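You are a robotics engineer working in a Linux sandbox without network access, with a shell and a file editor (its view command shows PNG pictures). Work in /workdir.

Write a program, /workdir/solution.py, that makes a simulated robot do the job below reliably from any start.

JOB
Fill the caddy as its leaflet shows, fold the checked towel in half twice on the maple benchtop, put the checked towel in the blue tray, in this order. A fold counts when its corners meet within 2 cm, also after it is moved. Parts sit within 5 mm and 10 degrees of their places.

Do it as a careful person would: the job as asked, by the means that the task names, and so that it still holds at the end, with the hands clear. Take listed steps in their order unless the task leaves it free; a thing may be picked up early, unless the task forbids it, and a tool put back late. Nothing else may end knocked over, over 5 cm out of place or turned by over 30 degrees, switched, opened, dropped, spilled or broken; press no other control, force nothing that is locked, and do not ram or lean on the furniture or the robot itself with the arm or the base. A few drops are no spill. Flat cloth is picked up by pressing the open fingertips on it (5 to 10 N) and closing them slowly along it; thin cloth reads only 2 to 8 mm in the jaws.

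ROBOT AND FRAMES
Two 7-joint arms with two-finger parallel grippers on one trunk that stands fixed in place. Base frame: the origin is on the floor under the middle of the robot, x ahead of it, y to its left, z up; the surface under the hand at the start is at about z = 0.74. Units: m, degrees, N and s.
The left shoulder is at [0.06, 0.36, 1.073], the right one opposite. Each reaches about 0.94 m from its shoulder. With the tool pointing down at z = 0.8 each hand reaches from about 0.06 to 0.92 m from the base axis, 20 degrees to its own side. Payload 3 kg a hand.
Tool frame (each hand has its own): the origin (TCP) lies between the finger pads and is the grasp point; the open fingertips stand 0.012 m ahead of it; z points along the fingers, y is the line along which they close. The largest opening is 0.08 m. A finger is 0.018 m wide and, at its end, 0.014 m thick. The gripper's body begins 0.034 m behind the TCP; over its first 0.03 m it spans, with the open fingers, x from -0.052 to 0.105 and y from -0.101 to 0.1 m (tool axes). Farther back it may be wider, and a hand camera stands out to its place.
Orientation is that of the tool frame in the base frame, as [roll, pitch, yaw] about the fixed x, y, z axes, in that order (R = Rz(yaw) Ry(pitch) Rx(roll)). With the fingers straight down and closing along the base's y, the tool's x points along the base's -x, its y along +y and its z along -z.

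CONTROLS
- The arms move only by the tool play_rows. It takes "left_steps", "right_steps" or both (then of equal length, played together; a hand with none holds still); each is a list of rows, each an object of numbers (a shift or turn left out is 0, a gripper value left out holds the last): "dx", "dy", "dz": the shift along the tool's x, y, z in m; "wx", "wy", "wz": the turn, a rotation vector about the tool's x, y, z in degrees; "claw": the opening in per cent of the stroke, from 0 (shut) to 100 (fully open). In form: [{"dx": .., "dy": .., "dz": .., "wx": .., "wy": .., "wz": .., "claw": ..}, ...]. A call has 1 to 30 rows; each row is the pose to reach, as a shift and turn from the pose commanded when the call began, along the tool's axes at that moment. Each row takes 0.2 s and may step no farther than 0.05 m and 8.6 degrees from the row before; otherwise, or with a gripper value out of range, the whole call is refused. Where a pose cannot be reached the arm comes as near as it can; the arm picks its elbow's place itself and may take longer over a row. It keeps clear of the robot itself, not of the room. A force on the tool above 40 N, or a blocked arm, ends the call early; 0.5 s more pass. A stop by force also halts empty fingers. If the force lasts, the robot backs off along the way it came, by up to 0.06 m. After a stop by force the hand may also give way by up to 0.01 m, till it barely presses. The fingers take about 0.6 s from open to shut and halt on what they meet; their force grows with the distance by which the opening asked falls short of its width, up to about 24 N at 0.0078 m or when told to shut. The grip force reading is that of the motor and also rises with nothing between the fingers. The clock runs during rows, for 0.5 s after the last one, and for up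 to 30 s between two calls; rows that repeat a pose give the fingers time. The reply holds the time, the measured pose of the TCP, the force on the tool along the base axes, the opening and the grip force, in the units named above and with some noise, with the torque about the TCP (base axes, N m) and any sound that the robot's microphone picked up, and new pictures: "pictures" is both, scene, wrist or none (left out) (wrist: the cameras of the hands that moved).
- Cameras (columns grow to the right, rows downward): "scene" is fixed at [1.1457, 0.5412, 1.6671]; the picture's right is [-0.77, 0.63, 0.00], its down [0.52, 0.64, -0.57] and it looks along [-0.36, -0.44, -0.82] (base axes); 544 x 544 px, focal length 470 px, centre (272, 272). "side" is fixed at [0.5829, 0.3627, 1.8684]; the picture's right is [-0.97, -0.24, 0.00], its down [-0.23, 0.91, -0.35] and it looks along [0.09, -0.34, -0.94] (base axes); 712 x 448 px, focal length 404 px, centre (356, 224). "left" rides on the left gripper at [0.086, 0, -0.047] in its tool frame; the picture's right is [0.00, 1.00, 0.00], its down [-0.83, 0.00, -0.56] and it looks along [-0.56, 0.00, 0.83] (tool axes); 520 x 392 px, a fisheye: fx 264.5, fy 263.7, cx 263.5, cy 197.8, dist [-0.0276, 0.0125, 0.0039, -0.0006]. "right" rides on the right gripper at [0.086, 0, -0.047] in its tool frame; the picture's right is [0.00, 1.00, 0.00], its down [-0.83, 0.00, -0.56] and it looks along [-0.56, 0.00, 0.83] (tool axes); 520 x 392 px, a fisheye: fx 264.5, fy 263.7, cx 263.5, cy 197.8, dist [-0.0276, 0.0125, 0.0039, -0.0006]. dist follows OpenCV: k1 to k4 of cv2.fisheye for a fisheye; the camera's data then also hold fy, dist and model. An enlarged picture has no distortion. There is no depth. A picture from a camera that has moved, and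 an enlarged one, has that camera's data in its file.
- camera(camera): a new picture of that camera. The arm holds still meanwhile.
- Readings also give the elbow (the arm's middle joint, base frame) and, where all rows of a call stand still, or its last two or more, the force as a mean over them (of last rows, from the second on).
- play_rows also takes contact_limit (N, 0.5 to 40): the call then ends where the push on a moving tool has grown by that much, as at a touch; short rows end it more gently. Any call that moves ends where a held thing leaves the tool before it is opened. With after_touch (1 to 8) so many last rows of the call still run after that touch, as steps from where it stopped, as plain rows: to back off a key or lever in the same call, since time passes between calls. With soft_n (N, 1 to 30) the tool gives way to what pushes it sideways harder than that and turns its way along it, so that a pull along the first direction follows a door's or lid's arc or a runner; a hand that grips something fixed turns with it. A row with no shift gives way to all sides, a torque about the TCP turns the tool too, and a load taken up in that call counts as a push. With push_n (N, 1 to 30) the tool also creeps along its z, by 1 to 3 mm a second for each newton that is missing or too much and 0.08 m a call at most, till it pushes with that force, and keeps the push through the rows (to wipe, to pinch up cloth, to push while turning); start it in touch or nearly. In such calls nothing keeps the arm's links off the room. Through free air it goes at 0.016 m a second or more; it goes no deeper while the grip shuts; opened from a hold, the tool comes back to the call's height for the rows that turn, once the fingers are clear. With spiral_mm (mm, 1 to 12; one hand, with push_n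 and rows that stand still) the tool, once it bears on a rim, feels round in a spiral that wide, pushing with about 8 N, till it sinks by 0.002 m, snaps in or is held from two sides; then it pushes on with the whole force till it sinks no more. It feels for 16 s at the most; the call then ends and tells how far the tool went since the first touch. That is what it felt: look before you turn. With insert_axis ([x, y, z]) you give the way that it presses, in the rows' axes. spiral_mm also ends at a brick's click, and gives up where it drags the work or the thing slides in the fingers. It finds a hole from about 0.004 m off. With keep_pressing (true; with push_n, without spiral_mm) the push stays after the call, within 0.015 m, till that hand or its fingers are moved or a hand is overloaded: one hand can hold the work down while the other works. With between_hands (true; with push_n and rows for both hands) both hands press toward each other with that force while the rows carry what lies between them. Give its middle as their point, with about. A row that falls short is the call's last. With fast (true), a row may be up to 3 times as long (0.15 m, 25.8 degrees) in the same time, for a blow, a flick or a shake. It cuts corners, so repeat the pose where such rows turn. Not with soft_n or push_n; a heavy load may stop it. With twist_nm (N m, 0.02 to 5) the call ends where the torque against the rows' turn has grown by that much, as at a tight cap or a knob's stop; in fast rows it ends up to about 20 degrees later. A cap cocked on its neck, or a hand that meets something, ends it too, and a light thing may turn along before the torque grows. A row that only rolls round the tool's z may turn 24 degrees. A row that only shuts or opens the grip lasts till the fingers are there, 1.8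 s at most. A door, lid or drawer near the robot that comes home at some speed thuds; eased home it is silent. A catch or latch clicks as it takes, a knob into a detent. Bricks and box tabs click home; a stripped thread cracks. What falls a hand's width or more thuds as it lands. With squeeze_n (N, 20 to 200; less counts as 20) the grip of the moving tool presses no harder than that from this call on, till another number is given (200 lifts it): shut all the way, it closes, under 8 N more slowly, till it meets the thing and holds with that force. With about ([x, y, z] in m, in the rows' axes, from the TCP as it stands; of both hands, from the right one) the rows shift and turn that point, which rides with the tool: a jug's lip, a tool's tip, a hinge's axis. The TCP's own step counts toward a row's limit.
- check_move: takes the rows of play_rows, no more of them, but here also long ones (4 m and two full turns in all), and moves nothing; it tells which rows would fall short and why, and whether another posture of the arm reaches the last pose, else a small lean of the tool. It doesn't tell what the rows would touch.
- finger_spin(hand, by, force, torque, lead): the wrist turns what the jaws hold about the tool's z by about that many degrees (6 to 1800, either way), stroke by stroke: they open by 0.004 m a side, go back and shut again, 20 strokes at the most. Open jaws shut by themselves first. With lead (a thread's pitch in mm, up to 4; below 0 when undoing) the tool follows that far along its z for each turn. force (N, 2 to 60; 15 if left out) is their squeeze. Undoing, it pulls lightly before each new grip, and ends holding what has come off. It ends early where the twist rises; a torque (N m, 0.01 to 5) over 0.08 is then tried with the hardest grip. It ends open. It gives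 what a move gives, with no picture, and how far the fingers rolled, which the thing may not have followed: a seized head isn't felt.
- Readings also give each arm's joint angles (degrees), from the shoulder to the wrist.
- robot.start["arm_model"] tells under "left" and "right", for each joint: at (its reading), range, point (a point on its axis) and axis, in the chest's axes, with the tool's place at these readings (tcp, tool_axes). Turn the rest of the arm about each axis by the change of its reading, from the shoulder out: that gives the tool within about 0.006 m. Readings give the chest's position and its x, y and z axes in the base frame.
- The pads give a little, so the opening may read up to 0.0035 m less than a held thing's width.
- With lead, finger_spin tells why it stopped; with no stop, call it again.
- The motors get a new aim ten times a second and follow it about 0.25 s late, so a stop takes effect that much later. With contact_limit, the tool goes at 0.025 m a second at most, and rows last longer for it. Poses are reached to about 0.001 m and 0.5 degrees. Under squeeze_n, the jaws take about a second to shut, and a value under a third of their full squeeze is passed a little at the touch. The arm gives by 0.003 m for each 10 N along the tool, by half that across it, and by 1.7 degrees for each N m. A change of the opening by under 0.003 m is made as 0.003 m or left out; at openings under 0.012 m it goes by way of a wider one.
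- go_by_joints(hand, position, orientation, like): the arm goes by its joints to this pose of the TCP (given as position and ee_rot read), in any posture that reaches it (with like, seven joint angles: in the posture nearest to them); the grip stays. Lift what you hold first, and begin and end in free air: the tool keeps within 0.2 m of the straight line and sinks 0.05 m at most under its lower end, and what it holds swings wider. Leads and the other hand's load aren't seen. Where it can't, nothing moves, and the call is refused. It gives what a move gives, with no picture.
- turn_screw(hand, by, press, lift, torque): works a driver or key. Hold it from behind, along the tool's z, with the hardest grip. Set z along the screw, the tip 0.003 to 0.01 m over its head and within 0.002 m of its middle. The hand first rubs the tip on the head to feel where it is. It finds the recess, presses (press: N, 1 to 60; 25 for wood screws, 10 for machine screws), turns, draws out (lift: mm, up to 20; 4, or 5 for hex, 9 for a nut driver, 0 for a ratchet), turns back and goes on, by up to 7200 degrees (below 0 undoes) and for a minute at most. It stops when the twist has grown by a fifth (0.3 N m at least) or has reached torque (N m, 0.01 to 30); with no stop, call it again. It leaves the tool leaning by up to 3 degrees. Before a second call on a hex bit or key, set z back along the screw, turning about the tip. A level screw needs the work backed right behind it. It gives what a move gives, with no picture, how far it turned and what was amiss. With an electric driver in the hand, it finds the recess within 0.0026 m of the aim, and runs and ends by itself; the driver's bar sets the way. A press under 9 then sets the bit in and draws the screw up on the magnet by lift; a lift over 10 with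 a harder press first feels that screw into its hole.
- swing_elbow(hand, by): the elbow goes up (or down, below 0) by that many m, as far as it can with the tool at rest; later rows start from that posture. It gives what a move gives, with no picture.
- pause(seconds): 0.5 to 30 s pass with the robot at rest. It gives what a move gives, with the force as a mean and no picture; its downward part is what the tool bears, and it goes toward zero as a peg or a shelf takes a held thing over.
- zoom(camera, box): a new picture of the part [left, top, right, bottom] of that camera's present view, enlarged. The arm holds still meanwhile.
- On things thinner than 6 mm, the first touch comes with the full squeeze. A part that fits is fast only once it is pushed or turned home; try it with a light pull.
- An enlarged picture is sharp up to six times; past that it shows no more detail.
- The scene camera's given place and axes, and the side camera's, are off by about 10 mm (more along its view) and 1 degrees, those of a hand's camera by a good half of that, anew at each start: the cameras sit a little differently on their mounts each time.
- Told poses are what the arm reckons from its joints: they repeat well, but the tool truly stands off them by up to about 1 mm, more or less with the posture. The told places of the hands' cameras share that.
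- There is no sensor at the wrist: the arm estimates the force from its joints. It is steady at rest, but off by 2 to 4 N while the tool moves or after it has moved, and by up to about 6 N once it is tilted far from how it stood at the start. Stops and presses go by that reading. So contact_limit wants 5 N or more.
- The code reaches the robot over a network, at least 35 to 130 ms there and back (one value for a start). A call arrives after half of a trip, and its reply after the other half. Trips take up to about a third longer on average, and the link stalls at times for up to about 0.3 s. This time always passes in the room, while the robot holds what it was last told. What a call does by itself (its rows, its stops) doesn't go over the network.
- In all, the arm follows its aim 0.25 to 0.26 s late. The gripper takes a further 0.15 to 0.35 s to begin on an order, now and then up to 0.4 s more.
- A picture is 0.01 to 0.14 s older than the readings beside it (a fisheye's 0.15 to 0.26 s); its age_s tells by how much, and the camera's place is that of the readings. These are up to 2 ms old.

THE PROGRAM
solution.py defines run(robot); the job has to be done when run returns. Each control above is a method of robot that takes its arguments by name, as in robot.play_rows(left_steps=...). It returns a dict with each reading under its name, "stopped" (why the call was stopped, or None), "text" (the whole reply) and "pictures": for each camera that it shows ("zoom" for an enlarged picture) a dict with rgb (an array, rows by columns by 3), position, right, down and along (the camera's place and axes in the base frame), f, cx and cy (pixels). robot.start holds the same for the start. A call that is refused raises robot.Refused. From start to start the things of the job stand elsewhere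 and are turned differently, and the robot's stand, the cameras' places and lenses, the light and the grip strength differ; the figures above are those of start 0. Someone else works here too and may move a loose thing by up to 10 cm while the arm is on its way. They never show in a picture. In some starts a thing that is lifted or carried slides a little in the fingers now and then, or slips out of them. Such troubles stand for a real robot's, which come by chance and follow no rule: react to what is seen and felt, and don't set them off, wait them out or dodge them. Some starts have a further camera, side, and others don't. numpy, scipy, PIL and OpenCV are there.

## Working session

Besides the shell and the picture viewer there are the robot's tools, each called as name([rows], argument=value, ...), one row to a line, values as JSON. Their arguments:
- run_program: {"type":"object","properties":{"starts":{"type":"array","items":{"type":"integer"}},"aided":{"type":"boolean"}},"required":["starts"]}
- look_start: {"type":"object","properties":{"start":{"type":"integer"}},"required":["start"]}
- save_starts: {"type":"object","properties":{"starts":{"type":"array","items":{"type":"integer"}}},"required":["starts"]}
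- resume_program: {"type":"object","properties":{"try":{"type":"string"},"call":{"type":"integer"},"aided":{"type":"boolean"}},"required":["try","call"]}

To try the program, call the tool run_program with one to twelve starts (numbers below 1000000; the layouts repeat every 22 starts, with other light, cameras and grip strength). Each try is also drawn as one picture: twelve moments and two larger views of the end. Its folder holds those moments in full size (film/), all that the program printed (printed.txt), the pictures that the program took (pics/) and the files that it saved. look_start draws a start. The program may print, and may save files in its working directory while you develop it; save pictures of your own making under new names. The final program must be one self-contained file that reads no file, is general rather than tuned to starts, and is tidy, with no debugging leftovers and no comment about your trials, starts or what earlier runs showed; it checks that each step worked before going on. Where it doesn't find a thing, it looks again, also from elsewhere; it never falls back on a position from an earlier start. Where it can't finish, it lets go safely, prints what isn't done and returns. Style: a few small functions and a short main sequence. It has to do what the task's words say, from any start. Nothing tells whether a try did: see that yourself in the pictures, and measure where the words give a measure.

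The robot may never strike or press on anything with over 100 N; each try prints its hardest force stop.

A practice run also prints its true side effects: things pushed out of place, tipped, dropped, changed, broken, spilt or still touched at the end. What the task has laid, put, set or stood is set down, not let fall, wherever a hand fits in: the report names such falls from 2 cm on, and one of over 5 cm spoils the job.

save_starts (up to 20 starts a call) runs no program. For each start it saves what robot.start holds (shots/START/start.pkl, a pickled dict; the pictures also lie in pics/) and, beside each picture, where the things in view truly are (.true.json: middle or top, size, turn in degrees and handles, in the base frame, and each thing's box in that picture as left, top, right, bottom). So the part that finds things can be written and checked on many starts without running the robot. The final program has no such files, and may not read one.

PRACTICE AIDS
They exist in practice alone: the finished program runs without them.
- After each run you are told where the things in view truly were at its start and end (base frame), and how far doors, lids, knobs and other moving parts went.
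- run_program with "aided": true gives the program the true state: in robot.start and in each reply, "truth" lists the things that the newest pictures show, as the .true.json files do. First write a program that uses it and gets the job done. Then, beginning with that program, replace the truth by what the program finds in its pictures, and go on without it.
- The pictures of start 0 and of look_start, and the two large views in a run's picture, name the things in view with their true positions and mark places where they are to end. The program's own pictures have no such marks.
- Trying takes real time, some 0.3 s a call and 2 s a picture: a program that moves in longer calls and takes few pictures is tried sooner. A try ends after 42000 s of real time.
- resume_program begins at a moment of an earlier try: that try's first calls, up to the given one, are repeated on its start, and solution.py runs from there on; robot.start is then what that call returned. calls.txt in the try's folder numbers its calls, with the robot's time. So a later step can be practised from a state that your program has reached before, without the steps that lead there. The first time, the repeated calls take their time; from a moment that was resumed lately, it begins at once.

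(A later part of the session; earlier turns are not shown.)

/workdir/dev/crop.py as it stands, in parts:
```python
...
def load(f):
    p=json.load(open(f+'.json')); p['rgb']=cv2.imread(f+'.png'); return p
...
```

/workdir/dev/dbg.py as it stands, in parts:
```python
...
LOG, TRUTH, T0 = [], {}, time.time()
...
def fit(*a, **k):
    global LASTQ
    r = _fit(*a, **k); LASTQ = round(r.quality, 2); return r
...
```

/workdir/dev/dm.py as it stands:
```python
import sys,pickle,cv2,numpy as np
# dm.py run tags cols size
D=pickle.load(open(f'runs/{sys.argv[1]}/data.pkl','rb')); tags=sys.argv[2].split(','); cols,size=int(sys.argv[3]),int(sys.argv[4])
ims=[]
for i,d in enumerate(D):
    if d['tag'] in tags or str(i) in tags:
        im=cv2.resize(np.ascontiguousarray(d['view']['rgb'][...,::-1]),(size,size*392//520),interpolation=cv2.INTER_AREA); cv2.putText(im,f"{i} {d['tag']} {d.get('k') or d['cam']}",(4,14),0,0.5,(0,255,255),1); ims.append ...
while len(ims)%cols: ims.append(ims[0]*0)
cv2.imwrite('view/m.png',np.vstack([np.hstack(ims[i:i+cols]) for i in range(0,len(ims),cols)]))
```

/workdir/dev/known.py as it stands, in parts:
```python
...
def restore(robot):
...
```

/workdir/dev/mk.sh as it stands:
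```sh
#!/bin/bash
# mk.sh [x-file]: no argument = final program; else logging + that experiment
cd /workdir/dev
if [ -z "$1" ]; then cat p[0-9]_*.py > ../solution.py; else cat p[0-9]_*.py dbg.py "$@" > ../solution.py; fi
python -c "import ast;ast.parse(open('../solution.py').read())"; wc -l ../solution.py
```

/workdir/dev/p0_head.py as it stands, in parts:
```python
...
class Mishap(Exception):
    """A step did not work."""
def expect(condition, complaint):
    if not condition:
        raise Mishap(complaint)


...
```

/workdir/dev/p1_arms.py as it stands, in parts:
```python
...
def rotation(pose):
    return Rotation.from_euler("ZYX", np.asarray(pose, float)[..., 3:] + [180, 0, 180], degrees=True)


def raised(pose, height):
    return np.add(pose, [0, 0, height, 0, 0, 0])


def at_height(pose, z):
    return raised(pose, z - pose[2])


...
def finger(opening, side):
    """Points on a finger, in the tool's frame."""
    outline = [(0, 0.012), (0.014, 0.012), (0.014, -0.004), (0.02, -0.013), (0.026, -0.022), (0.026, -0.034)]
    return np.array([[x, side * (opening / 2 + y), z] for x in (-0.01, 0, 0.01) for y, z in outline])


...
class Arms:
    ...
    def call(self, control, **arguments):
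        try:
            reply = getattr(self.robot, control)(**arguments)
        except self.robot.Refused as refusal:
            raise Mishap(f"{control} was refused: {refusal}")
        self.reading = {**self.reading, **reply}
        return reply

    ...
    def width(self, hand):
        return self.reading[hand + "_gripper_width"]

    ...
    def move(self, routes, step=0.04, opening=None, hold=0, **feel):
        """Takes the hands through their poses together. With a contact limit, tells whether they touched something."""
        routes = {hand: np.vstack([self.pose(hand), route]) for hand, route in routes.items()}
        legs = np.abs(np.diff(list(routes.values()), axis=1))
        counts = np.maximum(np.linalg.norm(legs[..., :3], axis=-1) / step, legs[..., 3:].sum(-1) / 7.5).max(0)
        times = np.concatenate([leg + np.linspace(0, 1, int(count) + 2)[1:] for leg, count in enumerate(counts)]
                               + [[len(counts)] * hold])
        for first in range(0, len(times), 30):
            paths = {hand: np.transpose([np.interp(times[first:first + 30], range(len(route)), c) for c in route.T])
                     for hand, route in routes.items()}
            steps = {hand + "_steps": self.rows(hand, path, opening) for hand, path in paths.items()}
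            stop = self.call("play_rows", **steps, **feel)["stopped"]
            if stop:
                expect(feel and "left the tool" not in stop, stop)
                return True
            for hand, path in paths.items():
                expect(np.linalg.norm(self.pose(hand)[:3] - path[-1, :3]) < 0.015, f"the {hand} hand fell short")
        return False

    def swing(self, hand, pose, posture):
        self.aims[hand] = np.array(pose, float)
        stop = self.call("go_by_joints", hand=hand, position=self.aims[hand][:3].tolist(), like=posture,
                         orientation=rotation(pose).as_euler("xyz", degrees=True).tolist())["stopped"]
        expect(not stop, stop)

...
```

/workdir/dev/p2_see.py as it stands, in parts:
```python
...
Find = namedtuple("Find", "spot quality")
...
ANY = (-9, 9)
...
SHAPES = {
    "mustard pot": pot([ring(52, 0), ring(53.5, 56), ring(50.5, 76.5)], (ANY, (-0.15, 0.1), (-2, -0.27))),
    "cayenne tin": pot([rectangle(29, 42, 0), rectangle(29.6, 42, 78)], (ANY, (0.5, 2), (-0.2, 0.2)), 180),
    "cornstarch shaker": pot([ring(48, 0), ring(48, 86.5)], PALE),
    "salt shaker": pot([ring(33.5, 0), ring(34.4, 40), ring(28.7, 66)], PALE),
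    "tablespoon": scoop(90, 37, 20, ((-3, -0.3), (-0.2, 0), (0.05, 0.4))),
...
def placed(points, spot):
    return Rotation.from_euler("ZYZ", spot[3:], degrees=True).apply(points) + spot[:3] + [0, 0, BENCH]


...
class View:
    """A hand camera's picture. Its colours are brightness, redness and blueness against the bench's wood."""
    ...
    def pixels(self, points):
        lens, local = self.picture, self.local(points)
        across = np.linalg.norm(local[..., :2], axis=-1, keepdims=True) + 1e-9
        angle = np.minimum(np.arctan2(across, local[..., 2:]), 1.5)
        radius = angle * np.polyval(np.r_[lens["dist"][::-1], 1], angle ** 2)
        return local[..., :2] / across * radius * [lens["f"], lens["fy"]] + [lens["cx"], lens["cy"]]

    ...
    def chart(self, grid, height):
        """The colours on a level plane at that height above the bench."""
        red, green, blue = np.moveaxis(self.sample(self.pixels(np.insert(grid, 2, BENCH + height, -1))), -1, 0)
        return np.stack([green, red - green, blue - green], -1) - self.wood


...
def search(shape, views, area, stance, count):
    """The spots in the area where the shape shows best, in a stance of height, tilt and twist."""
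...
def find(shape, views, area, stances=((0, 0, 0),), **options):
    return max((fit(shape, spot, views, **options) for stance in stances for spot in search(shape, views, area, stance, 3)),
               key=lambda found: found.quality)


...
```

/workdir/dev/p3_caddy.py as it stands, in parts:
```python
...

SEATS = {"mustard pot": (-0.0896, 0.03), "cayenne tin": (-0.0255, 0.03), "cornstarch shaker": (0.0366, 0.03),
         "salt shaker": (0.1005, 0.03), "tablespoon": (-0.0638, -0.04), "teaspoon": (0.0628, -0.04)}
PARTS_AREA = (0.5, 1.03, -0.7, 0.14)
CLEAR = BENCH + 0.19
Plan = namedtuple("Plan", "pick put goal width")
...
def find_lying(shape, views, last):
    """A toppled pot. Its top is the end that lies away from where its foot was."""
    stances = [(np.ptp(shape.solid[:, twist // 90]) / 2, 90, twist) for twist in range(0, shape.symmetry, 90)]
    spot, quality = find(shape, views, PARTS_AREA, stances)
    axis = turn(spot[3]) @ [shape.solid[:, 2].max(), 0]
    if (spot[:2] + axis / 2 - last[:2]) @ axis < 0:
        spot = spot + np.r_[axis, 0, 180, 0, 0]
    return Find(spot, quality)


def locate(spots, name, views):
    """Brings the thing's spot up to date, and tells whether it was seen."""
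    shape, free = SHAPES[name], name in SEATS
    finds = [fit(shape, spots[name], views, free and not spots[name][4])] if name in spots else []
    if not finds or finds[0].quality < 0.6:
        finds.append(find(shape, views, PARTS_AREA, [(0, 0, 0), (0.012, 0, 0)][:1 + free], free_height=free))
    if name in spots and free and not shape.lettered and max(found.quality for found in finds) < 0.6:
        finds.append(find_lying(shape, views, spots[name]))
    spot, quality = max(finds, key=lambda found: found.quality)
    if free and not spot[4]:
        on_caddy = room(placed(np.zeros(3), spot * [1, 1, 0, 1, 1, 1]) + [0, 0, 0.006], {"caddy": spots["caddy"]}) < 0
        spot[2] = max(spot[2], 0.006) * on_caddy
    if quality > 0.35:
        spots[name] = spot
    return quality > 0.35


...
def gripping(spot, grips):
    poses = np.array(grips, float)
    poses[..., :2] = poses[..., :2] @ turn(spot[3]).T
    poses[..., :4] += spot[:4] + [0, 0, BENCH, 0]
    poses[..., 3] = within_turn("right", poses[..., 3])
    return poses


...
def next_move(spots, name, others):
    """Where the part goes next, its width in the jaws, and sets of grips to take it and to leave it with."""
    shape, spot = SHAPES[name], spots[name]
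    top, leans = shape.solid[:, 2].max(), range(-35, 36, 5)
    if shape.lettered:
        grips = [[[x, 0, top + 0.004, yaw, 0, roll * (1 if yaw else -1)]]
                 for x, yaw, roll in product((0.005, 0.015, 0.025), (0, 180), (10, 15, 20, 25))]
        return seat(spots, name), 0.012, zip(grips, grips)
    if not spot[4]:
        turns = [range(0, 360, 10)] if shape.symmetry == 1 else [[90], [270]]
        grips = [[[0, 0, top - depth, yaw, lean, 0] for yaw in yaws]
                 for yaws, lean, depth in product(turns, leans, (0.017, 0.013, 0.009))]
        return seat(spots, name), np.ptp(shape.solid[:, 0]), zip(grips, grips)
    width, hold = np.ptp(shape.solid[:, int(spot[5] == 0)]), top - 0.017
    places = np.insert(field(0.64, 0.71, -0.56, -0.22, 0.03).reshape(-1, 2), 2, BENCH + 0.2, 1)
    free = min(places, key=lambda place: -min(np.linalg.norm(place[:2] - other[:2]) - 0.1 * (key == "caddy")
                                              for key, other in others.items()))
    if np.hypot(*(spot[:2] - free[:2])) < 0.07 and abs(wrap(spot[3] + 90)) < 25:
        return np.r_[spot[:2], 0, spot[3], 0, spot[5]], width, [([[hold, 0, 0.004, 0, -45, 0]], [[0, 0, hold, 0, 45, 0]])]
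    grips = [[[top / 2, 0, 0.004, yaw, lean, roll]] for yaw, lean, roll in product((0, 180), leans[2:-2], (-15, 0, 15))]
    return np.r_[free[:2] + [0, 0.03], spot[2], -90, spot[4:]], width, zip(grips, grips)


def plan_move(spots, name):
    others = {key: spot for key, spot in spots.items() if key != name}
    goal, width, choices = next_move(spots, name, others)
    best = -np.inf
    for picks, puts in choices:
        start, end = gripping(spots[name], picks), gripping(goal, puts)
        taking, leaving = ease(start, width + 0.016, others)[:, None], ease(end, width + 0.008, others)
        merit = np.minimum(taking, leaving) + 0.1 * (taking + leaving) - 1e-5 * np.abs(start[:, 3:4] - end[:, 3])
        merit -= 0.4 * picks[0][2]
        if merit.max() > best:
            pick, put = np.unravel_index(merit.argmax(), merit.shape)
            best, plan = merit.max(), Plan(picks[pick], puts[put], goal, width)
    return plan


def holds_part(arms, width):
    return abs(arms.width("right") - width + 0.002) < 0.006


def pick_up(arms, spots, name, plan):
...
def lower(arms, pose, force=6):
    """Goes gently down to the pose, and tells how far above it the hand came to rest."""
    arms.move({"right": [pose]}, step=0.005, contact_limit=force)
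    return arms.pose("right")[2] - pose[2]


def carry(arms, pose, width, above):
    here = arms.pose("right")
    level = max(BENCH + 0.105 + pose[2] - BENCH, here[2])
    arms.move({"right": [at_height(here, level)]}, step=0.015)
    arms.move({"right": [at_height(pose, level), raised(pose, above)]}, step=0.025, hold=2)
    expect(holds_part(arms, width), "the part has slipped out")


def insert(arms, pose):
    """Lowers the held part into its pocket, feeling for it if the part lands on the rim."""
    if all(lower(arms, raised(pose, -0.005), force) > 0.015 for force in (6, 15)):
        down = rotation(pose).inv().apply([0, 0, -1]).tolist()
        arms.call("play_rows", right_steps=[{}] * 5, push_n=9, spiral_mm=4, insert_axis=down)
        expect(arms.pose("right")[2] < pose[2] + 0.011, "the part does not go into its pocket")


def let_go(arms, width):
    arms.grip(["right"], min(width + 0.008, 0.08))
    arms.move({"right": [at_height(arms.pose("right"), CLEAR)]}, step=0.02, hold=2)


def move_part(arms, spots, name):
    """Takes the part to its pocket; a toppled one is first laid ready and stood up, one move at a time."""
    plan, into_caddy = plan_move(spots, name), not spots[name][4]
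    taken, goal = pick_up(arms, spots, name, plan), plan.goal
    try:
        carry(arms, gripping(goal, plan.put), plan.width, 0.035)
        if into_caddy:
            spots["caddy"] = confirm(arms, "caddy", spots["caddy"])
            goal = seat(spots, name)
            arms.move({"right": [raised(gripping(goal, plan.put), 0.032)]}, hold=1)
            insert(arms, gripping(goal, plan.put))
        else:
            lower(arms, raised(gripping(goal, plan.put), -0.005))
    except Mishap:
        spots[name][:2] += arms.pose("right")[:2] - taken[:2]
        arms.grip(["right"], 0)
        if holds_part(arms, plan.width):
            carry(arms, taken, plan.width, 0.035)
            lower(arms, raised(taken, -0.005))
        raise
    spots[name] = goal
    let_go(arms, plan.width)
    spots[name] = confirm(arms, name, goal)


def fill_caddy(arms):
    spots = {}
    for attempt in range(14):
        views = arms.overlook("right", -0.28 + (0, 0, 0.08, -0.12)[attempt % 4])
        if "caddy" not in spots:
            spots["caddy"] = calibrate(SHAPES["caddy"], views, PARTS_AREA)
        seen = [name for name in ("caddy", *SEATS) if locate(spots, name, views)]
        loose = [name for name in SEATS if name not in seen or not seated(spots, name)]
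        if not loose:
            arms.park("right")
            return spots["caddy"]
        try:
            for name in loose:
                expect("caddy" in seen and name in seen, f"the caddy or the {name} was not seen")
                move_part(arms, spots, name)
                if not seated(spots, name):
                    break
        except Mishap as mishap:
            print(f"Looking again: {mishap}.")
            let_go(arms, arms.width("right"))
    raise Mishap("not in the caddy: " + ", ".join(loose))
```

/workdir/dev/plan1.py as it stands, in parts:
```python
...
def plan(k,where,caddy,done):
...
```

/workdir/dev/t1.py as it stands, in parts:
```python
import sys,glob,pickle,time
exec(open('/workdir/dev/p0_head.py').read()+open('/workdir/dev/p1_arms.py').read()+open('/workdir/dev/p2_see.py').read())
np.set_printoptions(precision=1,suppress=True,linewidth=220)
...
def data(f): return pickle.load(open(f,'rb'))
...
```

```bash
cd /workdir; python - <<'E'
s=open('dev/p3_caddy.py').read()
s=s.replace('''SEATS = {"mustard pot": (-0.0896, 0.03), "cayenne tin": (-0.0255, 0.03), "cornstarch shaker": (0.0366, 0.03),
         "salt shaker": (0.1005, 0.03), "tablespoon": (-0.0638, -0.04), "teaspoon": (0.0628, -0.04)}
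''','''POTS = {"mustard pot": (-0.0896, 0.03), "cayenne tin": (-0.0255, 0.03), "cornstarch shaker": (0.0366, 0.03),
        "salt shaker": (0.1005, 0.03)}
SEATS = {**POTS, "tablespoon": (-0.0638, -0.04), "teaspoon": (0.0628, -0.04)}  # in the leaflet's order
''')
s=s.replace('if name in spots and free and not shape.lettered and max','if name in spots and name in POTS and max')
s=s.replace('''    if shape.lettered:
        grips''','''    if name not in POTS:
        grips''')
s=s.replace('merit -= 0.4 * picks[0][2]','merit -= 0.4 * picks[0][2] + 0.3 * picks[0][0]')
a=s.index('def carry('); b=s.index('def let_go(')
s=s[:a]+'''def carry(arms, pose, width, lift):
    here = arms.pose("right")
    level = max(pose[2] + lift, here[2])
    arms.move({"right": [at_height(here, level)]}, step=0.015)
    arms.move({"right": [at_height(pose, level), raised(pose, 0.035)]}, step=0.025, hold=2)
    expect(holds_part(arms, width), "the part has slipped out")


def insert(arms, pose, depth):
    """Lowers the held part into its pocket, pushing it past the chamfer and feeling about if it lands on the rim."""
    below = raised(pose, -0.005)
    if lower(arms, below) > 0.006 and lower(arms, below, 15) > 0.005 + 0.6 * depth:
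        down = rotation(pose).inv().apply([0, 0, -1]).tolist()
        arms.call("play_rows", right_steps=[{}] * 5, push_n=9, spiral_mm=4, insert_axis=down)
        expect(arms.pose("right")[2] < pose[2] + 0.011, "the part does not go into its pocket")


'''+s[b:]
s=s.replace('''    taken, goal = pick_up(arms, spots, name, plan), plan.goal
''','''    lift, depth = (0.105, 0.02) if name in POTS else (0.035, 0.006)
    taken, goal = pick_up(arms, spots, name, plan), plan.goal
''')
s=s.replace('plan.width, 0.035)','plan.width, lift)').replace('insert(arms, gripping(goal, plan.put))','insert(arms, gripping(goal, plan.put), depth)')
open('dev/p3_caddy.py','w').write(s)
E
cat > dev/x4.py <<'E'
@logged_run
def run(robot):
    arms, caddy, tray = restore(robot)
    def where(tag):
        arms.call('camera', camera='right'); t = TRUTH['teaspoon scoop']; print(tag, arms.reading['t'], arms.pose('right')[:3], arms.width('right'), t['centre'], t['yaw'], t['tilt'], TRUTH['seasoning caddy']['centre'])
    pose = raised(arms.pose('right'), -0.032); where('above')
    insert(arms, pose, 0.006); where('in')
    let_go(arms, 0.012); where('free')
E
sed -n 90,98p runs/045_start1/calls.txt | cut -c1-150; grep -n '' runs/041_start3/calls.txt | tail -40 | cut -c1-130;  dev/mk.sh known.py x4.py
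```

```text
90 183.8 s play_rows
91 186.1 s play_rows
92 189.7 s play_rows
93 189.8 s camera
94 190.9 s play_rows
95 193.3 s play_rows
96 194.5 s play_rows
97 197.3 s play_rows
98 197.4 s camera
72:72 121.5 s play_rows
73:73 121.6 s camera
74:74 122.9 s play_rows
75:75 122.9 s camera
76:76 127.3 s play_rows
77:77 127.4 s camera
78:78 131.6 s play_rows
79:79 131.7 s camera
80:80 134.0 s play_rows
81:81 134.1 s camera
82:82 136.3 s play_rows
83:83 137.7 s play_rows
84:84 137.7 s camera
85:85 139.7 s play_rows
86:86 143.1 s play_rows
87:87 143.2 s camera
88:88 144.9 s play_rows
89:89 146.1 s play_rows
90:90 148.7 s play_rows
91:91 148.7 s camera
92:92 151.1 s play_rows
93:93 151.2 s camera
94:94 153.6 s play_rows
95:95 153.7 s camera
96:96 156.1 s play_rows
97:97 157.4 s play_rows
98:98 157.5 s camera
99:99 159.7 s play_rows
100:100 164.1 s play_rows
101:101 164.1 s camera
102:102 166.1 s play_rows
103:103 167.4 s play_rows
104:104 170.2 s play_rows
105:105 170.3 s camera
106:106 174.5 s play_rows
107:107 174.6 s camera
108:108 178.1 s play_rows
109:109 178.2 s camera
110:110 181.8 s play_rows
111:111 181.9 s camera
988 ../solution.py
```

resume_program(try="045_start1", call=94, aided=true)

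```text
start 1: the program ran to its end; ended at 199 s after 8 calls; force stops 0; side effects: none; picture: runs/054_start1/film.png
truly, at the start (base frame, m): seasoning caddy middle [0.838, -0.261, 0.753], turned -85.0 degrees; wholegrain mustard pot middle [0.705, -0.28, 0.778], turned -72.0 degrees; cayenne tin middle [0.695, -0.071, 0.779], turned -66.0 degrees; cornstarch shaker middle [0.713, -0.38, 0.783], turned -80.0 degrees; small salt shaker middle [0.694, -0.204, 0.774], turned -77.0 degrees; tablespoon scoop middle [0.626, -0.34, 0.75], turned -76.0 degrees; teaspoon scoop middle [0.616, -0.163, 0.748], turned -85.0 degrees; checked towel middle [0.767, 0.066, 0.745], its own corners [[0.588, 0.21, 0.744], [0.809, 0.107, 0.763], [0.916, -0.11, 0.741], [0.9, 0.207, 0.741]], 65% lying open; maple benchtop top [0.93, 0.0, 0.74], turned -90.0 degrees; linen tray top [0.862, 0.413, 0.744], turned -119.0 degrees
truly, at the end (base frame, m): seasoning caddy middle [0.838, -0.261, 0.753], turned -85.0 degrees; wholegrain mustard pot middle [0.86, -0.169, 0.784], turned -67.0 degrees; cayenne tin middle [0.864, -0.233, 0.785], turned 95.0 degrees; cornstarch shaker middle [0.872, -0.295, 0.789], turned -84.0 degrees; small salt shaker middle [0.877, -0.356, 0.78], turned -72.0 degrees; tablespoon scoop middle [0.794, -0.201, 0.756], turned -84.0 degrees; teaspoon scoop middle [0.807, -0.326, 0.757], turned -86.0 degrees; checked towel middle [0.767, 0.066, 0.745], its own corners [[0.588, 0.21, 0.744], [0.809, 0.107, 0.763], [0.916, -0.11, 0.741], [0.9, 0.207, 0.741]], 65% lying open; maple benchtop top [0.93, 0.0, 0.74], turned -90.0 degrees; linen tray top [0.862, 0.413, 0.744], turned -119.0 degrees; seasoning leaflet middle [1.153, -0.279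, 0.873], turned -75.0 degrees
above 190.9 [ 0.805 -0.352  0.798] 0.0108 [0.806, -0.325, 0.788] -86.0 16 [0.838, -0.261, 0.753]
in 194.5 [ 0.805 -0.352  0.769] 0.0108 [0.806, -0.325, 0.758] -86.0 16 [0.838, -0.261, 0.753]
free 199.1 [ 0.805 -0.353  0.922] 0.0198 [0.807, -0.326, 0.757] -86.0 17 [0.838, -0.261, 0.753]
real 188 sim 199.1
```

```bash
cd /workdir; cat runs/054_start1/note.txt | cut -c1-200; python - <<'E'
import pickle,cv2,numpy as np
D=pickle.load(open('runs/054_start1/data.pkl','rb'))
E=pickle.load(open('runs/045_start1/data.pkl','rb'))
def crop(d,box): 
    im=d['view']['rgb'][box[1]:box[3],box[0]:box[2],::-1]; return cv2.resize(np.ascontiguousarray(im),(480,480),interpolation=cv2.INTER_CUBIC)
ims=[crop(E[25],(160,100,360,300)),crop(D[0],(160,130,360,330)),crop(D[1],(160,130,360,330)),crop(D[2],(200,170,320,290))]
for d in (E[25],*D): print(d['truth']['teaspoon scoop'])
cv2.imwrite('view/m.png',np.hstack(ims))
E
```

```text
1 look 0 right ['where', 'run']
2 193.4 ['lower', 'insert'] stopped in row 8 (right hand): the force on the tool changed by as much as was asked; the commanded pose now l 
   lower 8.0 0.011
   lower 7.9 0.0108
4 look 1 right ['where', 'run']
7 look 2 right ['where', 'run']
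{'name': 'teaspoon scoop', 'centre': [0.616, -0.163, 0.748], 'size': [0.079, 0.026, 0.016], 'yaw': -85.0, 'tilt': 0, 'foot_top_z': [0.74, 0.756]}
{'name': 'teaspoon scoop', 'centre': [0.806, -0.325, 0.788], 'size': [0.079, 0.026, 0.016], 'yaw': -86.0, 'tilt': 16, 'foot_top_z': [0.776, 0.799]}
{'name': 'teaspoon scoop', 'centre': [0.806, -0.325, 0.758], 'size': [0.079, 0.026, 0.016], 'yaw': -86.0, 'tilt': 16, 'foot_top_z': [0.747, 0.769]}
{'name': 'teaspoon scoop', 'centre': [0.807, -0.326, 0.757], 'size': [0.079, 0.026, 0.016], 'yaw': -86.0, 'tilt': 17, 'foot_top_z': [0.745, 0.77]}
```

View /workdir/view/m.png

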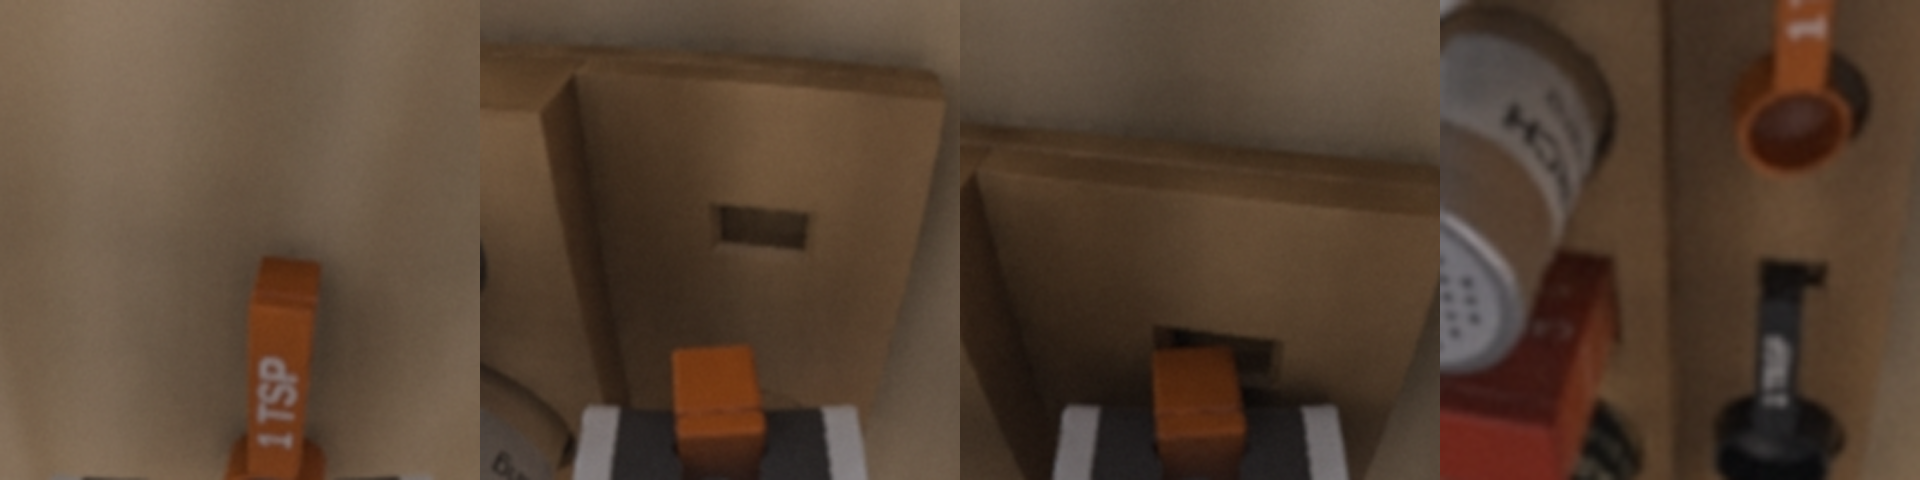

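```bash
cd /workdir; python - <<'E'
s=open('dev/p3_caddy.py').read()
a=s.index('def insert('); b=s.index('def let_go(')
s=s[:a]+'''def insert(arms, pose):
    """Lowers the held part into its pocket, feeling for it if the part lands on the rim."""
    if all(lower(arms, raised(pose, -0.005), force) > 0.015 for force in (6, 15)):
        down = rotation(pose).inv().apply([0, 0, -1]).tolist()
        arms.call("play_rows", right_steps=[{}] * 5, push_n=9, spiral_mm=4, insert_axis=down)
        expect(arms.pose("right")[2] < pose[2] + 0.011, "the part does not go into its pocket")


'''+s[b:]
s=s.replace('lift, depth = (0.105, 0.02) if name in POTS else (0.035, 0.006)','lift = 0.105 if name in POTS else 0.035').replace('insert(arms, gripping(goal, plan.put), depth)','insert(arms, gripping(goal, plan.put))')
s=s.replace('merit -= 0.4 * picks[0][2] + 0.3 * picks[0][0]','merit -= 0.4 * picks[0][2]').replace('(0.005, 0.015, 0.025)','(0.005, 0.011, 0.017)')
open('dev/p3_caddy.py','w').write(s)
E
for r in 041_start3 042_start19; do echo == $r; cut -c1-200 runs/$r/printed.txt | head -40; ls runs/$r; done
```

```text
== 041_start3
   stopped: stopped in row 5 (right hand): the held thing left the tool; the commanded 
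  LOST salt [   0    0  -25 -140    0] 122.9 0.061 [ 0.681 -0.201  0.86 ] [0.666, -0.155, 0.756] 92
     seat tbsp 3 [0. 1.] 0.746 0 0.012 -0.001
174
calls.txt
data.pkl
film
film.png
pics
printed.txt
solution.py
== 042_start19
   stopped: stopped in row 5 (right hand): the held thing left the tool; the commanded 
  LOST mustard [  0   0 -21 -90   0] 56.1 0.069 [ 0.712 -0.295  0.868] [0.714, -0.292, 0.778] 0
   stopped: stopped in row 7 (right hand): the held thing left the tool; the commanded 
  LOST starch [   0    0  -26 -170    0] 112.9 0.091 [ 0.774 -0.456  0.9  ] [0.708, -0.443, 0.764] 90
     seat salt 17 [-1. -0.] 0.746 0 0.012 0.012
210
calls.txt
data.pkl
film
film.png
pics
printed.txt
solution.py
```

```bash
cd /workdir; grep -E ' (11[0-9]|12[0-9])\.[0-9] s' runs/042_start19/calls.txt; python - <<'E'
import pickle
for r in ('041_start3','042_start19'):
    D=pickle.load(open(f'runs/{r}/data.pkl','rb'))
    for d in D[:1]+D[-1:]:
        tr=d['truth']; tr=tr if isinstance(tr,dict) else {t['name']:t for t in tr}
        print(r,{k[:8]:(v.get('centre'),v.get('yaw'),v.get('tilt')) for k,v in tr.items() if 'centre' in v and 'towel' not in k})
E
```

```text
69 111.0 s play_rows
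70 111.1 s camera
71 112.9 s play_rows
72 113.0 s camera
73 116.6 s play_rows
74 116.7 s camera
75 118.9 s play_rows
76 119.0 s camera
77 121.0 s play_rows
78 121.1 s camera
79 123.3 s play_rows
80 124.7 s play_rows
81 124.8 s camera
82 126.8 s play_rows
041_start3 {'seasonin': ([0.837, -0.319, 0.753], -80.0, 0), 'wholegra': ([0.697, -0.28, 0.778], -114.0, 0), 'cayenne ': ([0.709, -0.11, 0.779], -46.0, 0), 'cornstar': ([0.671, -0.402, 0.783], -80.0, 0), 'small sa': ([0.681, -0.201, 0.774], -84.0, 0), 'tablespo': ([0.606, -0.319, 0.75], -92.0, 0), 'teaspoon': ([0.603, -0.184, 0.748], -118.0, 0), 'blue tra': ([0.817, 0.377, 0.75], -87.0, 0)}
041_start3 {'seasonin': ([1.122, -0.277, 0.873], -90.0, 0), 'wholegra': ([0.851, -0.226, 0.784], -110.0, 0), 'cayenne ': ([0.861, -0.288, 0.785], -81.0, 0), 'cornstar': ([0.873, -0.35, 0.789], -80.0, 0), 'small sa': ([0.666, -0.155, 0.756], -174.0, 92), 'tablespo': ([0.787, -0.262, 0.756], -81.0, 0), 'teaspoon': ([0.809, -0.387, 0.754], -80.0, 0), 'blue tra': ([0.817, 0.377, 0.75], -87.0, 0)}
042_start19 {'seasonin': ([0.85, -0.266, 0.753], -93.0, 0), 'wholegra': ([0.712, -0.295, 0.778], -80.0, 0), 'cayenne ': ([0.715, -0.047, 0.779], -79.0, 0), 'cornstar': ([0.774, -0.456, 0.783], -119.0, 0), 'small sa': ([0.722, -0.211, 0.774], -109.0, 0), 'tablespo': ([0.595, -0.321, 0.75], -104.0, 0), 'teaspoon': ([0.583, -0.145, 0.748], -92.0, 0), 'blue tra': ([0.731, 0.391, 0.75], -117.0, 0)}
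042_start19 {'seasonin': ([1.093, -0.174, 0.873], -82.0, 0), 'wholegra': ([0.882, -0.177, 0.784], -73.0, 0), 'cayenne ': ([0.88, -0.24, 0.785], -92.0, 0), 'cornstar': ([0.708, -0.443, 0.764], -102.0, 90), 'small sa': ([0.874, -0.366, 0.78], -106.0, 0), 'tablespo': ([0.812, -0.199, 0.756], -93.0, 0), 'teaspoon': ([0.806, -0.325, 0.754], -93.0, 0), 'blue tra': ([0.731, 0.391, 0.75], -117.0, 0)}
```

```bash
cd /workdir; cat > dev/x5.py <<'E'
SEED = {0.377: {'salt shaker': [0.681, -0.201, 0, 0, 0, 0]}, 0.391: {'cornstarch shaker': [0.774, -0.456, 0, 0, 0, 0]}}
_locate = locate
@logged_run
def run(robot):
    global locate
    arms = Arms(robot); arms.call('camera', camera='scene')
    y = TRUTH['linen tray']['top'][1]; seed = SEED[min(SEED, key=lambda k: abs(k - y))]
    def locate(spots, name, views):
        if name in seed and name not in spots: spots[name] = np.array(seed[name], float)
        return _locate(spots, name, views)
    arms.move({'right': [at_height(arms.pose('right'), 0.98)]}, opening=0.08)
    try: fill_caddy(arms)
    except Mishap as m: print('FAILED', m)
E
sed -i 's/for attempt in range(14)/for attempt in range(ROUNDS)/; s/^CLEAR = BENCH + 0.19/CLEAR, ROUNDS = BENCH + 0.19, 14/' dev/p3_caddy.py; sed -i '1i ROUNDS = 6' dev/x5.py; dev/mk.sh x5.py
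```

```text
977 ../solution.py
```

resume_program(try="042_start19", call=72, aided=true)

```text
start 19: the program crashed; ended at 113 s after 1 calls; force stops 0; side effects: none; picture: runs/055_start19/film.png
truly, at the start (base frame, m): seasoning caddy middle [0.85, -0.266, 0.753], turned -93.0 degrees; wholegrain mustard pot middle [0.712, -0.295, 0.778], turned -80.0 degrees; cayenne tin middle [0.715, -0.047, 0.779], turned -79.0 degrees; cornstarch shaker middle [0.774, -0.456, 0.783], turned -119.0 degrees; small salt shaker middle [0.722, -0.211, 0.774], turned -109.0 degrees; tablespoon scoop middle [0.595, -0.321, 0.75], turned -104.0 degrees; teaspoon scoop middle [0.583, -0.145, 0.748], turned -92.0 degrees; checked towel middle [0.767, 0.066, 0.745], its own corners [[0.588, 0.21, 0.744], [0.809, 0.107, 0.763], [0.916, -0.11, 0.741], [0.9, 0.207, 0.741]], 65% lying open; maple benchtop top [0.93, 0.0, 0.74], turned -90.0 degrees; linen tray top [0.731, 0.391, 0.744], turned -117.0 degrees; blue tray middle [0.731, 0.391, 0.75], turned -117.0 degrees
truly, at the end (base frame, m): seasoning caddy middle [0.85, -0.266, 0.753], turned -93.0 degrees; wholegrain mustard pot middle [0.885, -0.179, 0.784], turned -73.0 degrees; cayenne tin middle [0.882, -0.242, 0.785], turned -93.0 degrees; cornstarch shaker middle [0.708, -0.443, 0.764], turned -102.0 degrees; small salt shaker middle [0.722, -0.211, 0.774], turned -109.0 degrees; tablespoon scoop middle [0.595, -0.321, 0.75], turned -104.0 degrees; teaspoon scoop middle [0.583, -0.145, 0.748], turned -92.0 degrees; checked towel middle [0.767, 0.066, 0.745], its own corners [[0.588, 0.21, 0.744], [0.809, 0.107, 0.763], [0.916, -0.11, 0.741], [0.9, 0.207, 0.741]], 65% lying open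; maple benchtop top [0.93, 0.0, 0.74], turned -90.0 degrees; linen tray top [0.731, 0.391, 0.744], turned -117.0 degrees; blue tray middle [0.731, 0.391, 0.75], turned -117.0 degrees; seasoning leaflet middle [1.093, -0.174, 0.873], turned -82.0 degrees
real 99 sim 113.0
Traceback (most recent call last):
  File "solution.py", line 939, in run
    try: job(robot)
         ~~~^^^^^^^
  File "solution.py", line 970, in run
    arms = Arms(robot); arms.call('camera', camera='scene')
                        ~~~~~~~~~^^^^^^^^^^^^^^^^^^^^^^^^^^
  File "solution.py", line 909, in _logged
    LOG.append(dict(n=self.n, tag=who[0], who=who, cam=h, view=r['pictures'][h], truth=dict(TRUTH), pos=self.reading[h+'_position'], rot=self.reading[h+'_ee_rot'], width=self.width(h), mount=self.mounts[h], reading={a: b for a, b in self.reading.items() if a not in ('pictures', 'truth', 'text')}))
                                                                                                        ~~~~~~~~~~~~^^^^^^^^^^^^^^^
KeyError: 'scene_position'
```

```bash
cd /workdir; sed -i "s/arms.call('camera', camera='scene')/arms.call('zoom', camera='scene', box=[0, 0, 544, 544])/" dev/x5.py; dev/mk.sh x5.py
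```

```text
977 ../solution.py
```

resume_program(try="042_start19", call=72, aided=true)

```text
start 19: the program ran to its end; ended at 162 s after 14 calls; force stops 0; side effects: none; picture: runs/056_start19/film.png
truly, at the start (base frame, m): seasoning caddy middle [0.85, -0.266, 0.753], turned -93.0 degrees; wholegrain mustard pot middle [0.712, -0.295, 0.778], turned -80.0 degrees; cayenne tin middle [0.715, -0.047, 0.779], turned -79.0 degrees; cornstarch shaker middle [0.774, -0.456, 0.783], turned -119.0 degrees; small salt shaker middle [0.722, -0.211, 0.774], turned -109.0 degrees; tablespoon scoop middle [0.595, -0.321, 0.75], turned -104.0 degrees; teaspoon scoop middle [0.583, -0.145, 0.748], turned -92.0 degrees; checked towel middle [0.767, 0.066, 0.745], its own corners [[0.588, 0.21, 0.744], [0.809, 0.107, 0.763], [0.916, -0.11, 0.741], [0.9, 0.207, 0.741]], 65% lying open; maple benchtop top [0.93, 0.0, 0.74], turned -90.0 degrees; linen tray top [0.731, 0.391, 0.744], turned -117.0 degrees; blue tray middle [0.731, 0.391, 0.75], turned -117.0 degrees
truly, at the end (base frame, m): seasoning caddy middle [0.85, -0.266, 0.753], turned -93.0 degrees; wholegrain mustard pot middle [0.885, -0.179, 0.784], turned -73.0 degrees; cayenne tin middle [0.882, -0.242, 0.785], turned -93.0 degrees; cornstarch shaker middle [0.708, -0.443, 0.764], turned -102.0 degrees; small salt shaker middle [0.722, -0.211, 0.774], turned -109.0 degrees; tablespoon scoop middle [0.595, -0.321, 0.75], turned -104.0 degrees; teaspoon scoop middle [0.583, -0.145, 0.748], turned -92.0 degrees; checked towel middle [0.767, 0.066, 0.745], its own corners [[0.588, 0.21, 0.744], [0.809, 0.107, 0.763], [0.916, -0.11, 0.741], [0.9, 0.207, 0.741]], 65% lying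 open; maple benchtop top [0.93, 0.0, 0.74], turned -90.0 degrees; linen tray top [0.731, 0.391, 0.744], turned -117.0 degrees; seasoning leaflet middle [1.093, -0.174, 0.873], turned -82.0 degrees; blue tray middle [0.731, 0.391, 0.75], turned -117.0 degrees
Looking again: the right hand fell short.
FAILED the right hand fell short
real 60 sim 161.5
```

```bash
cd /workdir; cat runs/056_start19/note.txt | sed 's/  */ /g' | cut -c1-200; python dev/dm.py 056_start19 overlook,confirm 4 390
```

```text
4 look 0 right ['overlook', 'fill_caddy']
6 look 1 right ['overlook', 'fill_caddy']
8 look 2 right ['overlook', 'fill_caddy']
10 look 3 right ['overlook', 'fill_caddy']
 locate caddy True [ 0.849 -0.266 0. 266.647 0. 0. ] 0.71 err [-0.6, 0.2, 0.0] -0.4 0
 locate mustard pot True [ 0.885 -0.179 0.006 0. 0. 0. ] 0.64 err [0.1, 0.3, 0.0] 0.0 0
 locate cayenne tin True [ 0.882 -0.242 0.006 87.42 0. 0. ] 0.74 err [-0.0, 0.2, 0.0] 0.4 0
 locate cornstarch shaker True [ 1.01 -0.219 0.024 98.069 90. 0. ] 0.42 err [296.3, 266.2, -0.1] 0.1 90
 locate salt shaker True [ 0.722 -0.211 0. 0. 0. 0. ] 0.88 err [0.2, -0.0, 0.0] 0.0 0
 locate tablespoon True [ 0.595 -0.321 0. 256.276 0. 0. ] 0.77 err [-0.1, 0.3, 0.0] 0.3 0
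 locate teaspoon True [ 0.582 -0.145 0. 267.978 0. 0. ] 0.7 err [-0.5, 0.4, 0.0] -0.0 0
 plan_move cornstarch shaker [ 1.004 -0.177 0.768 -81.931 -5. -15. ] [ 0.67 -0.573 0.768 90. -5. -15. ]
```

View /workdir/view/m.png

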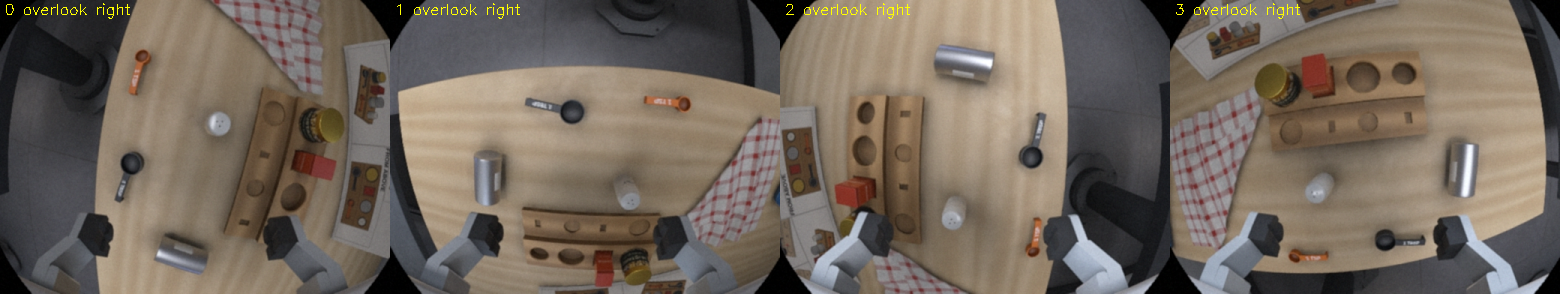

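```bash
cd /workdir; cat > dev/t12.py <<'E'
import sys,glob,pickle
exec(''.join(open(f).read() for f in sorted(glob.glob('/workdir/dev/p[0-9]_*.py'))))
np.set_printoptions(precision=3, suppress=True, linewidth=200)
def views_of(run, idx):
    D=pickle.load(open(f'/workdir/runs/{run}/data.pkl','rb')); out=[]
    for i in idx:
        d=D[i]; R=Rotation.from_euler('xyz',d['rot'],degrees=True)
        f=[np.vstack([finger(d['width'], side), [[0.012, side * 0.07, -0.06]]]) for side in (1, -1)]
        out.append(View(d['view'],d['mount'],[R.apply(p)+d['pos'] for p in f]))
    return out,D
E
python - <<'E'
exec(open('dev/t12.py').read())
V,D=views_of('056_start19',range(4))
sh=SHAPES['cornstarch shaker']
true=np.array([0.751,-0.452,0.024,168,90,0])
r=fit(sh,true,V); print(r)
for v in V:
    g=placed(np.array([[0,y,z] for z in (0.02,0.045,0.07) for y in np.linspace(-.02,.02,5)]),r.spot)[:,:2].reshape(3,5,2)
    print(v.chart(g,0.03).mean(0).T.round(2).tolist())
for s in search(sh,V,PARTS_AREA,(0.024,90,0),5): print(s,fit(sh,s,V))
sh2=sh._replace(colour=(ANY,(-0.3,-0.05),(0.12,0.5)))
for s in search(sh2,V,PARTS_AREA,(0.024,90,0),5): print(s,fit(sh2,s,V))
ims=[]
for v,d in zip(V,D):
    c=v.pixels(placed(np.array([0,0,.043]),r.spot)).astype(int)
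    ims.append(cv2.resize(np.ascontiguousarray(cv2.copyMakeBorder(d['view']['rgb'],60,60,60,60,0)[c[1]:c[1]+120,c[0]:c[0]+120,::-1]),(390,390),interpolation=cv2.INTER_CUBIC))
cv2.imwrite('view/m.png',np.hstack(ims))
E
```

```text
Find(spot=array([  0.75 ,  -0.451,   0.024, 168.439,  90.   ,   0.   ]), quality=np.float64(0.7536231884057971))
[[-0.3100000023841858, -0.4699999988079071, -0.05999999865889549, 0.25, -0.12999999523162842], [-0.03999999910593033, -0.09000000357627869, -0.12999999523162842, -0.11999999731779099, -0.12999999523162842], [0.09000000357627869, 0.17000000178813934, 0.2199999988079071, 0.2199999988079071, 0.2800000011920929]]
[[-0.2800000011920929, -0.4300000071525574, 0.14000000059604645, 0.07999999821186066, -0.2199999988079071], [-0.029999999329447746, -0.09000000357627869, -0.15000000596046448, -0.12999999523162842, -0.10000000149011612], [0.07999999821186066, 0.20000000298023224, 0.23000000417232513, 0.2199999988079071, 0.23999999463558197]]
[[-0.23999999463558197, -0.4399999976158142, 0.25999999046325684, 0.1899999976158142, -0.1599999964237213], [-0.03999999910593033, -0.09000000357627869, -0.11999999731779099, -0.11999999731779099, -0.10000000149011612], [0.09000000357627869, 0.20000000298023224, 0.20999999344348907, 0.2199999988079071, 0.25]]
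[[-0.18000000715255737, -0.3700000047683716, 0.4099999964237213, 0.5299999713897705, -0.20000000298023224], [-0.03999999910593033, -0.10000000149011612, -0.11999999731779099, -0.11999999731779099, -0.10000000149011612], [0.09000000357627869, 0.1899999976158142, 0.20999999344348907, 0.1899999976158142, 0.20000000298023224]]
[  1.004  -0.134   0.024 272.     90.      0.   ] Find(spot=array([  1.007,  -0.133,   0.024, 270.806,  90.   ,   0.   ]), quality=np.float64(0.26881720430107525))
[ 1.01  -0.22   0.024 96.    90.     0.   ] Find(spot=array([ 1.01 , -0.219,  0.024, 98.22 , 90.   ,  0.   ]), quality=np.float64(0.4429347826086957))
[ 0.994 -0.218  0.024 80.    90.     0.   ] Find(spot=array([ 1.003, -0.217,  0.024, 85.686, 90.   ,  0.   ]), quality=np.float64(0.23577235772357724))
[ 0.968 -0.082  0.024 80.    90.     0.   ] Find(spot=array([ 0.966, -0.079,  0.024, 77.715, 90.   ,  0.   ]), quality=np.float64(0.27956989247311825))
[  0.978  -0.002   0.024 264.     90.      0.   ] Find(spot=array([  0.98 ,  -0.   ,   0.024, 266.622,  90.   ,   0.   ]), quality=np.float64(0.3))
[  0.666  -0.432   0.024 344.     90.      0.   ] Find(spot=array([  0.665,  -0.434,   0.024, 348.432,  90.   ,   0.   ]), quality=np.float64(0.7632850241545893))
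[  0.75   -0.45    0.024 168.     90.      0.   ] Find(spot=array([  0.75 ,  -0.452,   0.024, 168.413,  90.   ,   0.   ]), quality=np.float64(0.7584541062801933))
[  1.004  -0.134   0.024 272.     90.      0.   ] Find(spot=array([  1.007,  -0.133,   0.024, 270.806,  90.   ,   0.   ]), quality=np.float64(0.26881720430107525))
[ 1.004 -0.22   0.024 88.    90.     0.   ] Find(spot=array([ 1.007, -0.219,  0.024, 89.123, 90.   ,  0.   ]), quality=np.float64(0.2810810810810811))
[ 0.66  -0.446  0.024  0.    90.     0.   ] Find(spot=array([  0.665,  -0.434,   0.024, -11.599,  90.   ,   0.   ]), quality=np.float64(0.7560386473429952))
```

View /workdir/view/m.png

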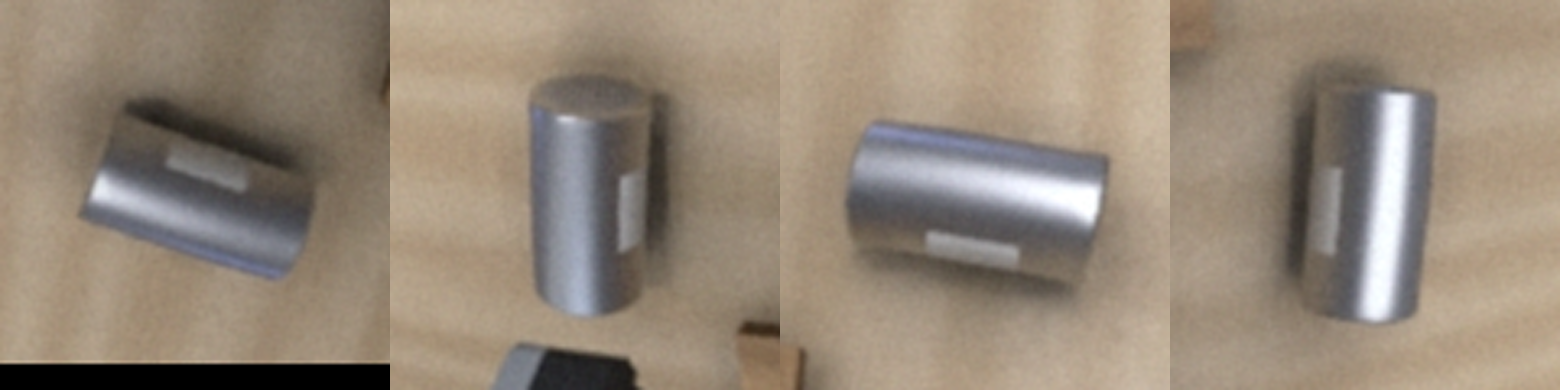

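```bash
cd /workdir; python - <<'E'
s=open('dev/p3_caddy.py').read()
s=s.replace('''    spot, quality = find(shape, views, PARTS_AREA, stances)
    axis''','''    near = np.repeat(last[:2], 2) + [-0.2, 0.16, -0.2, 0.2]
    spot, quality = find(shape._replace(colour=(ANY, *shape.colour[1:])), views, near, stances)
    axis''')
s=s.replace('''    return Find(spot, quality)


def locate''','''    return Find(spot, quality * (quality > 0.5))


def locate''')
s=s.replace('''            best, plan = merit.max(), Plan(picks[pick], puts[put], goal, width)
    return plan''','''            best, plan, margin = merit.max(), Plan(picks[pick], puts[put], goal, width), taking[pick, 0]
    expect(margin > -0.015, f"the hand cannot get at the {name}")
    return plan''')
open('dev/p3_caddy.py','w').write(s)
s=open('dev/p1_arms.py').read()
s=s.replace('''                expect(np.linalg.norm(self.pose(hand)[:3] - path[-1, :3]) < 0.015, f"the {hand} hand fell short")
''','''                if np.linalg.norm(self.pose(hand)[:3] - path[-1, :3]) > 0.015:
                    self.swing(hand, self.pose(hand), list(self.reading[hand + "_joint angles"]))
                    raise Mishap(f"the {hand} hand fell short")
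''')
open('dev/p1_arms.py','w').write(s)
E
python -c "
import pickle;d=pickle.load(open('runs/056_start19/data.pkl','rb'))[0];print(d['reading'].keys(), type(d['reading']['right_joint angles']))"; dev/mk.sh x5.py
```

```text
dict_keys(['stopped', 't', 'left_position', 'left_ee_rot', 'left_contact_force', 'left_torque', 'left_gripper_width', 'left_grip_force', 'left_joint angles', 'left_elbow', 'right_position', 'right_ee_rot', 'right_contact_force', 'right_torque', 'right_gripper_width', 'right_grip_force', 'right_joint angles', 'right_elbow', 'chest position', 'chest axes', 'taken', 'arm_model', '1.00 times; it has an f, cx and cy of its own', "right joints allow a turn about the tool's z of", 'left_mean force', 'right_mean force']) <class 'list'>
981 ../solution.py
```

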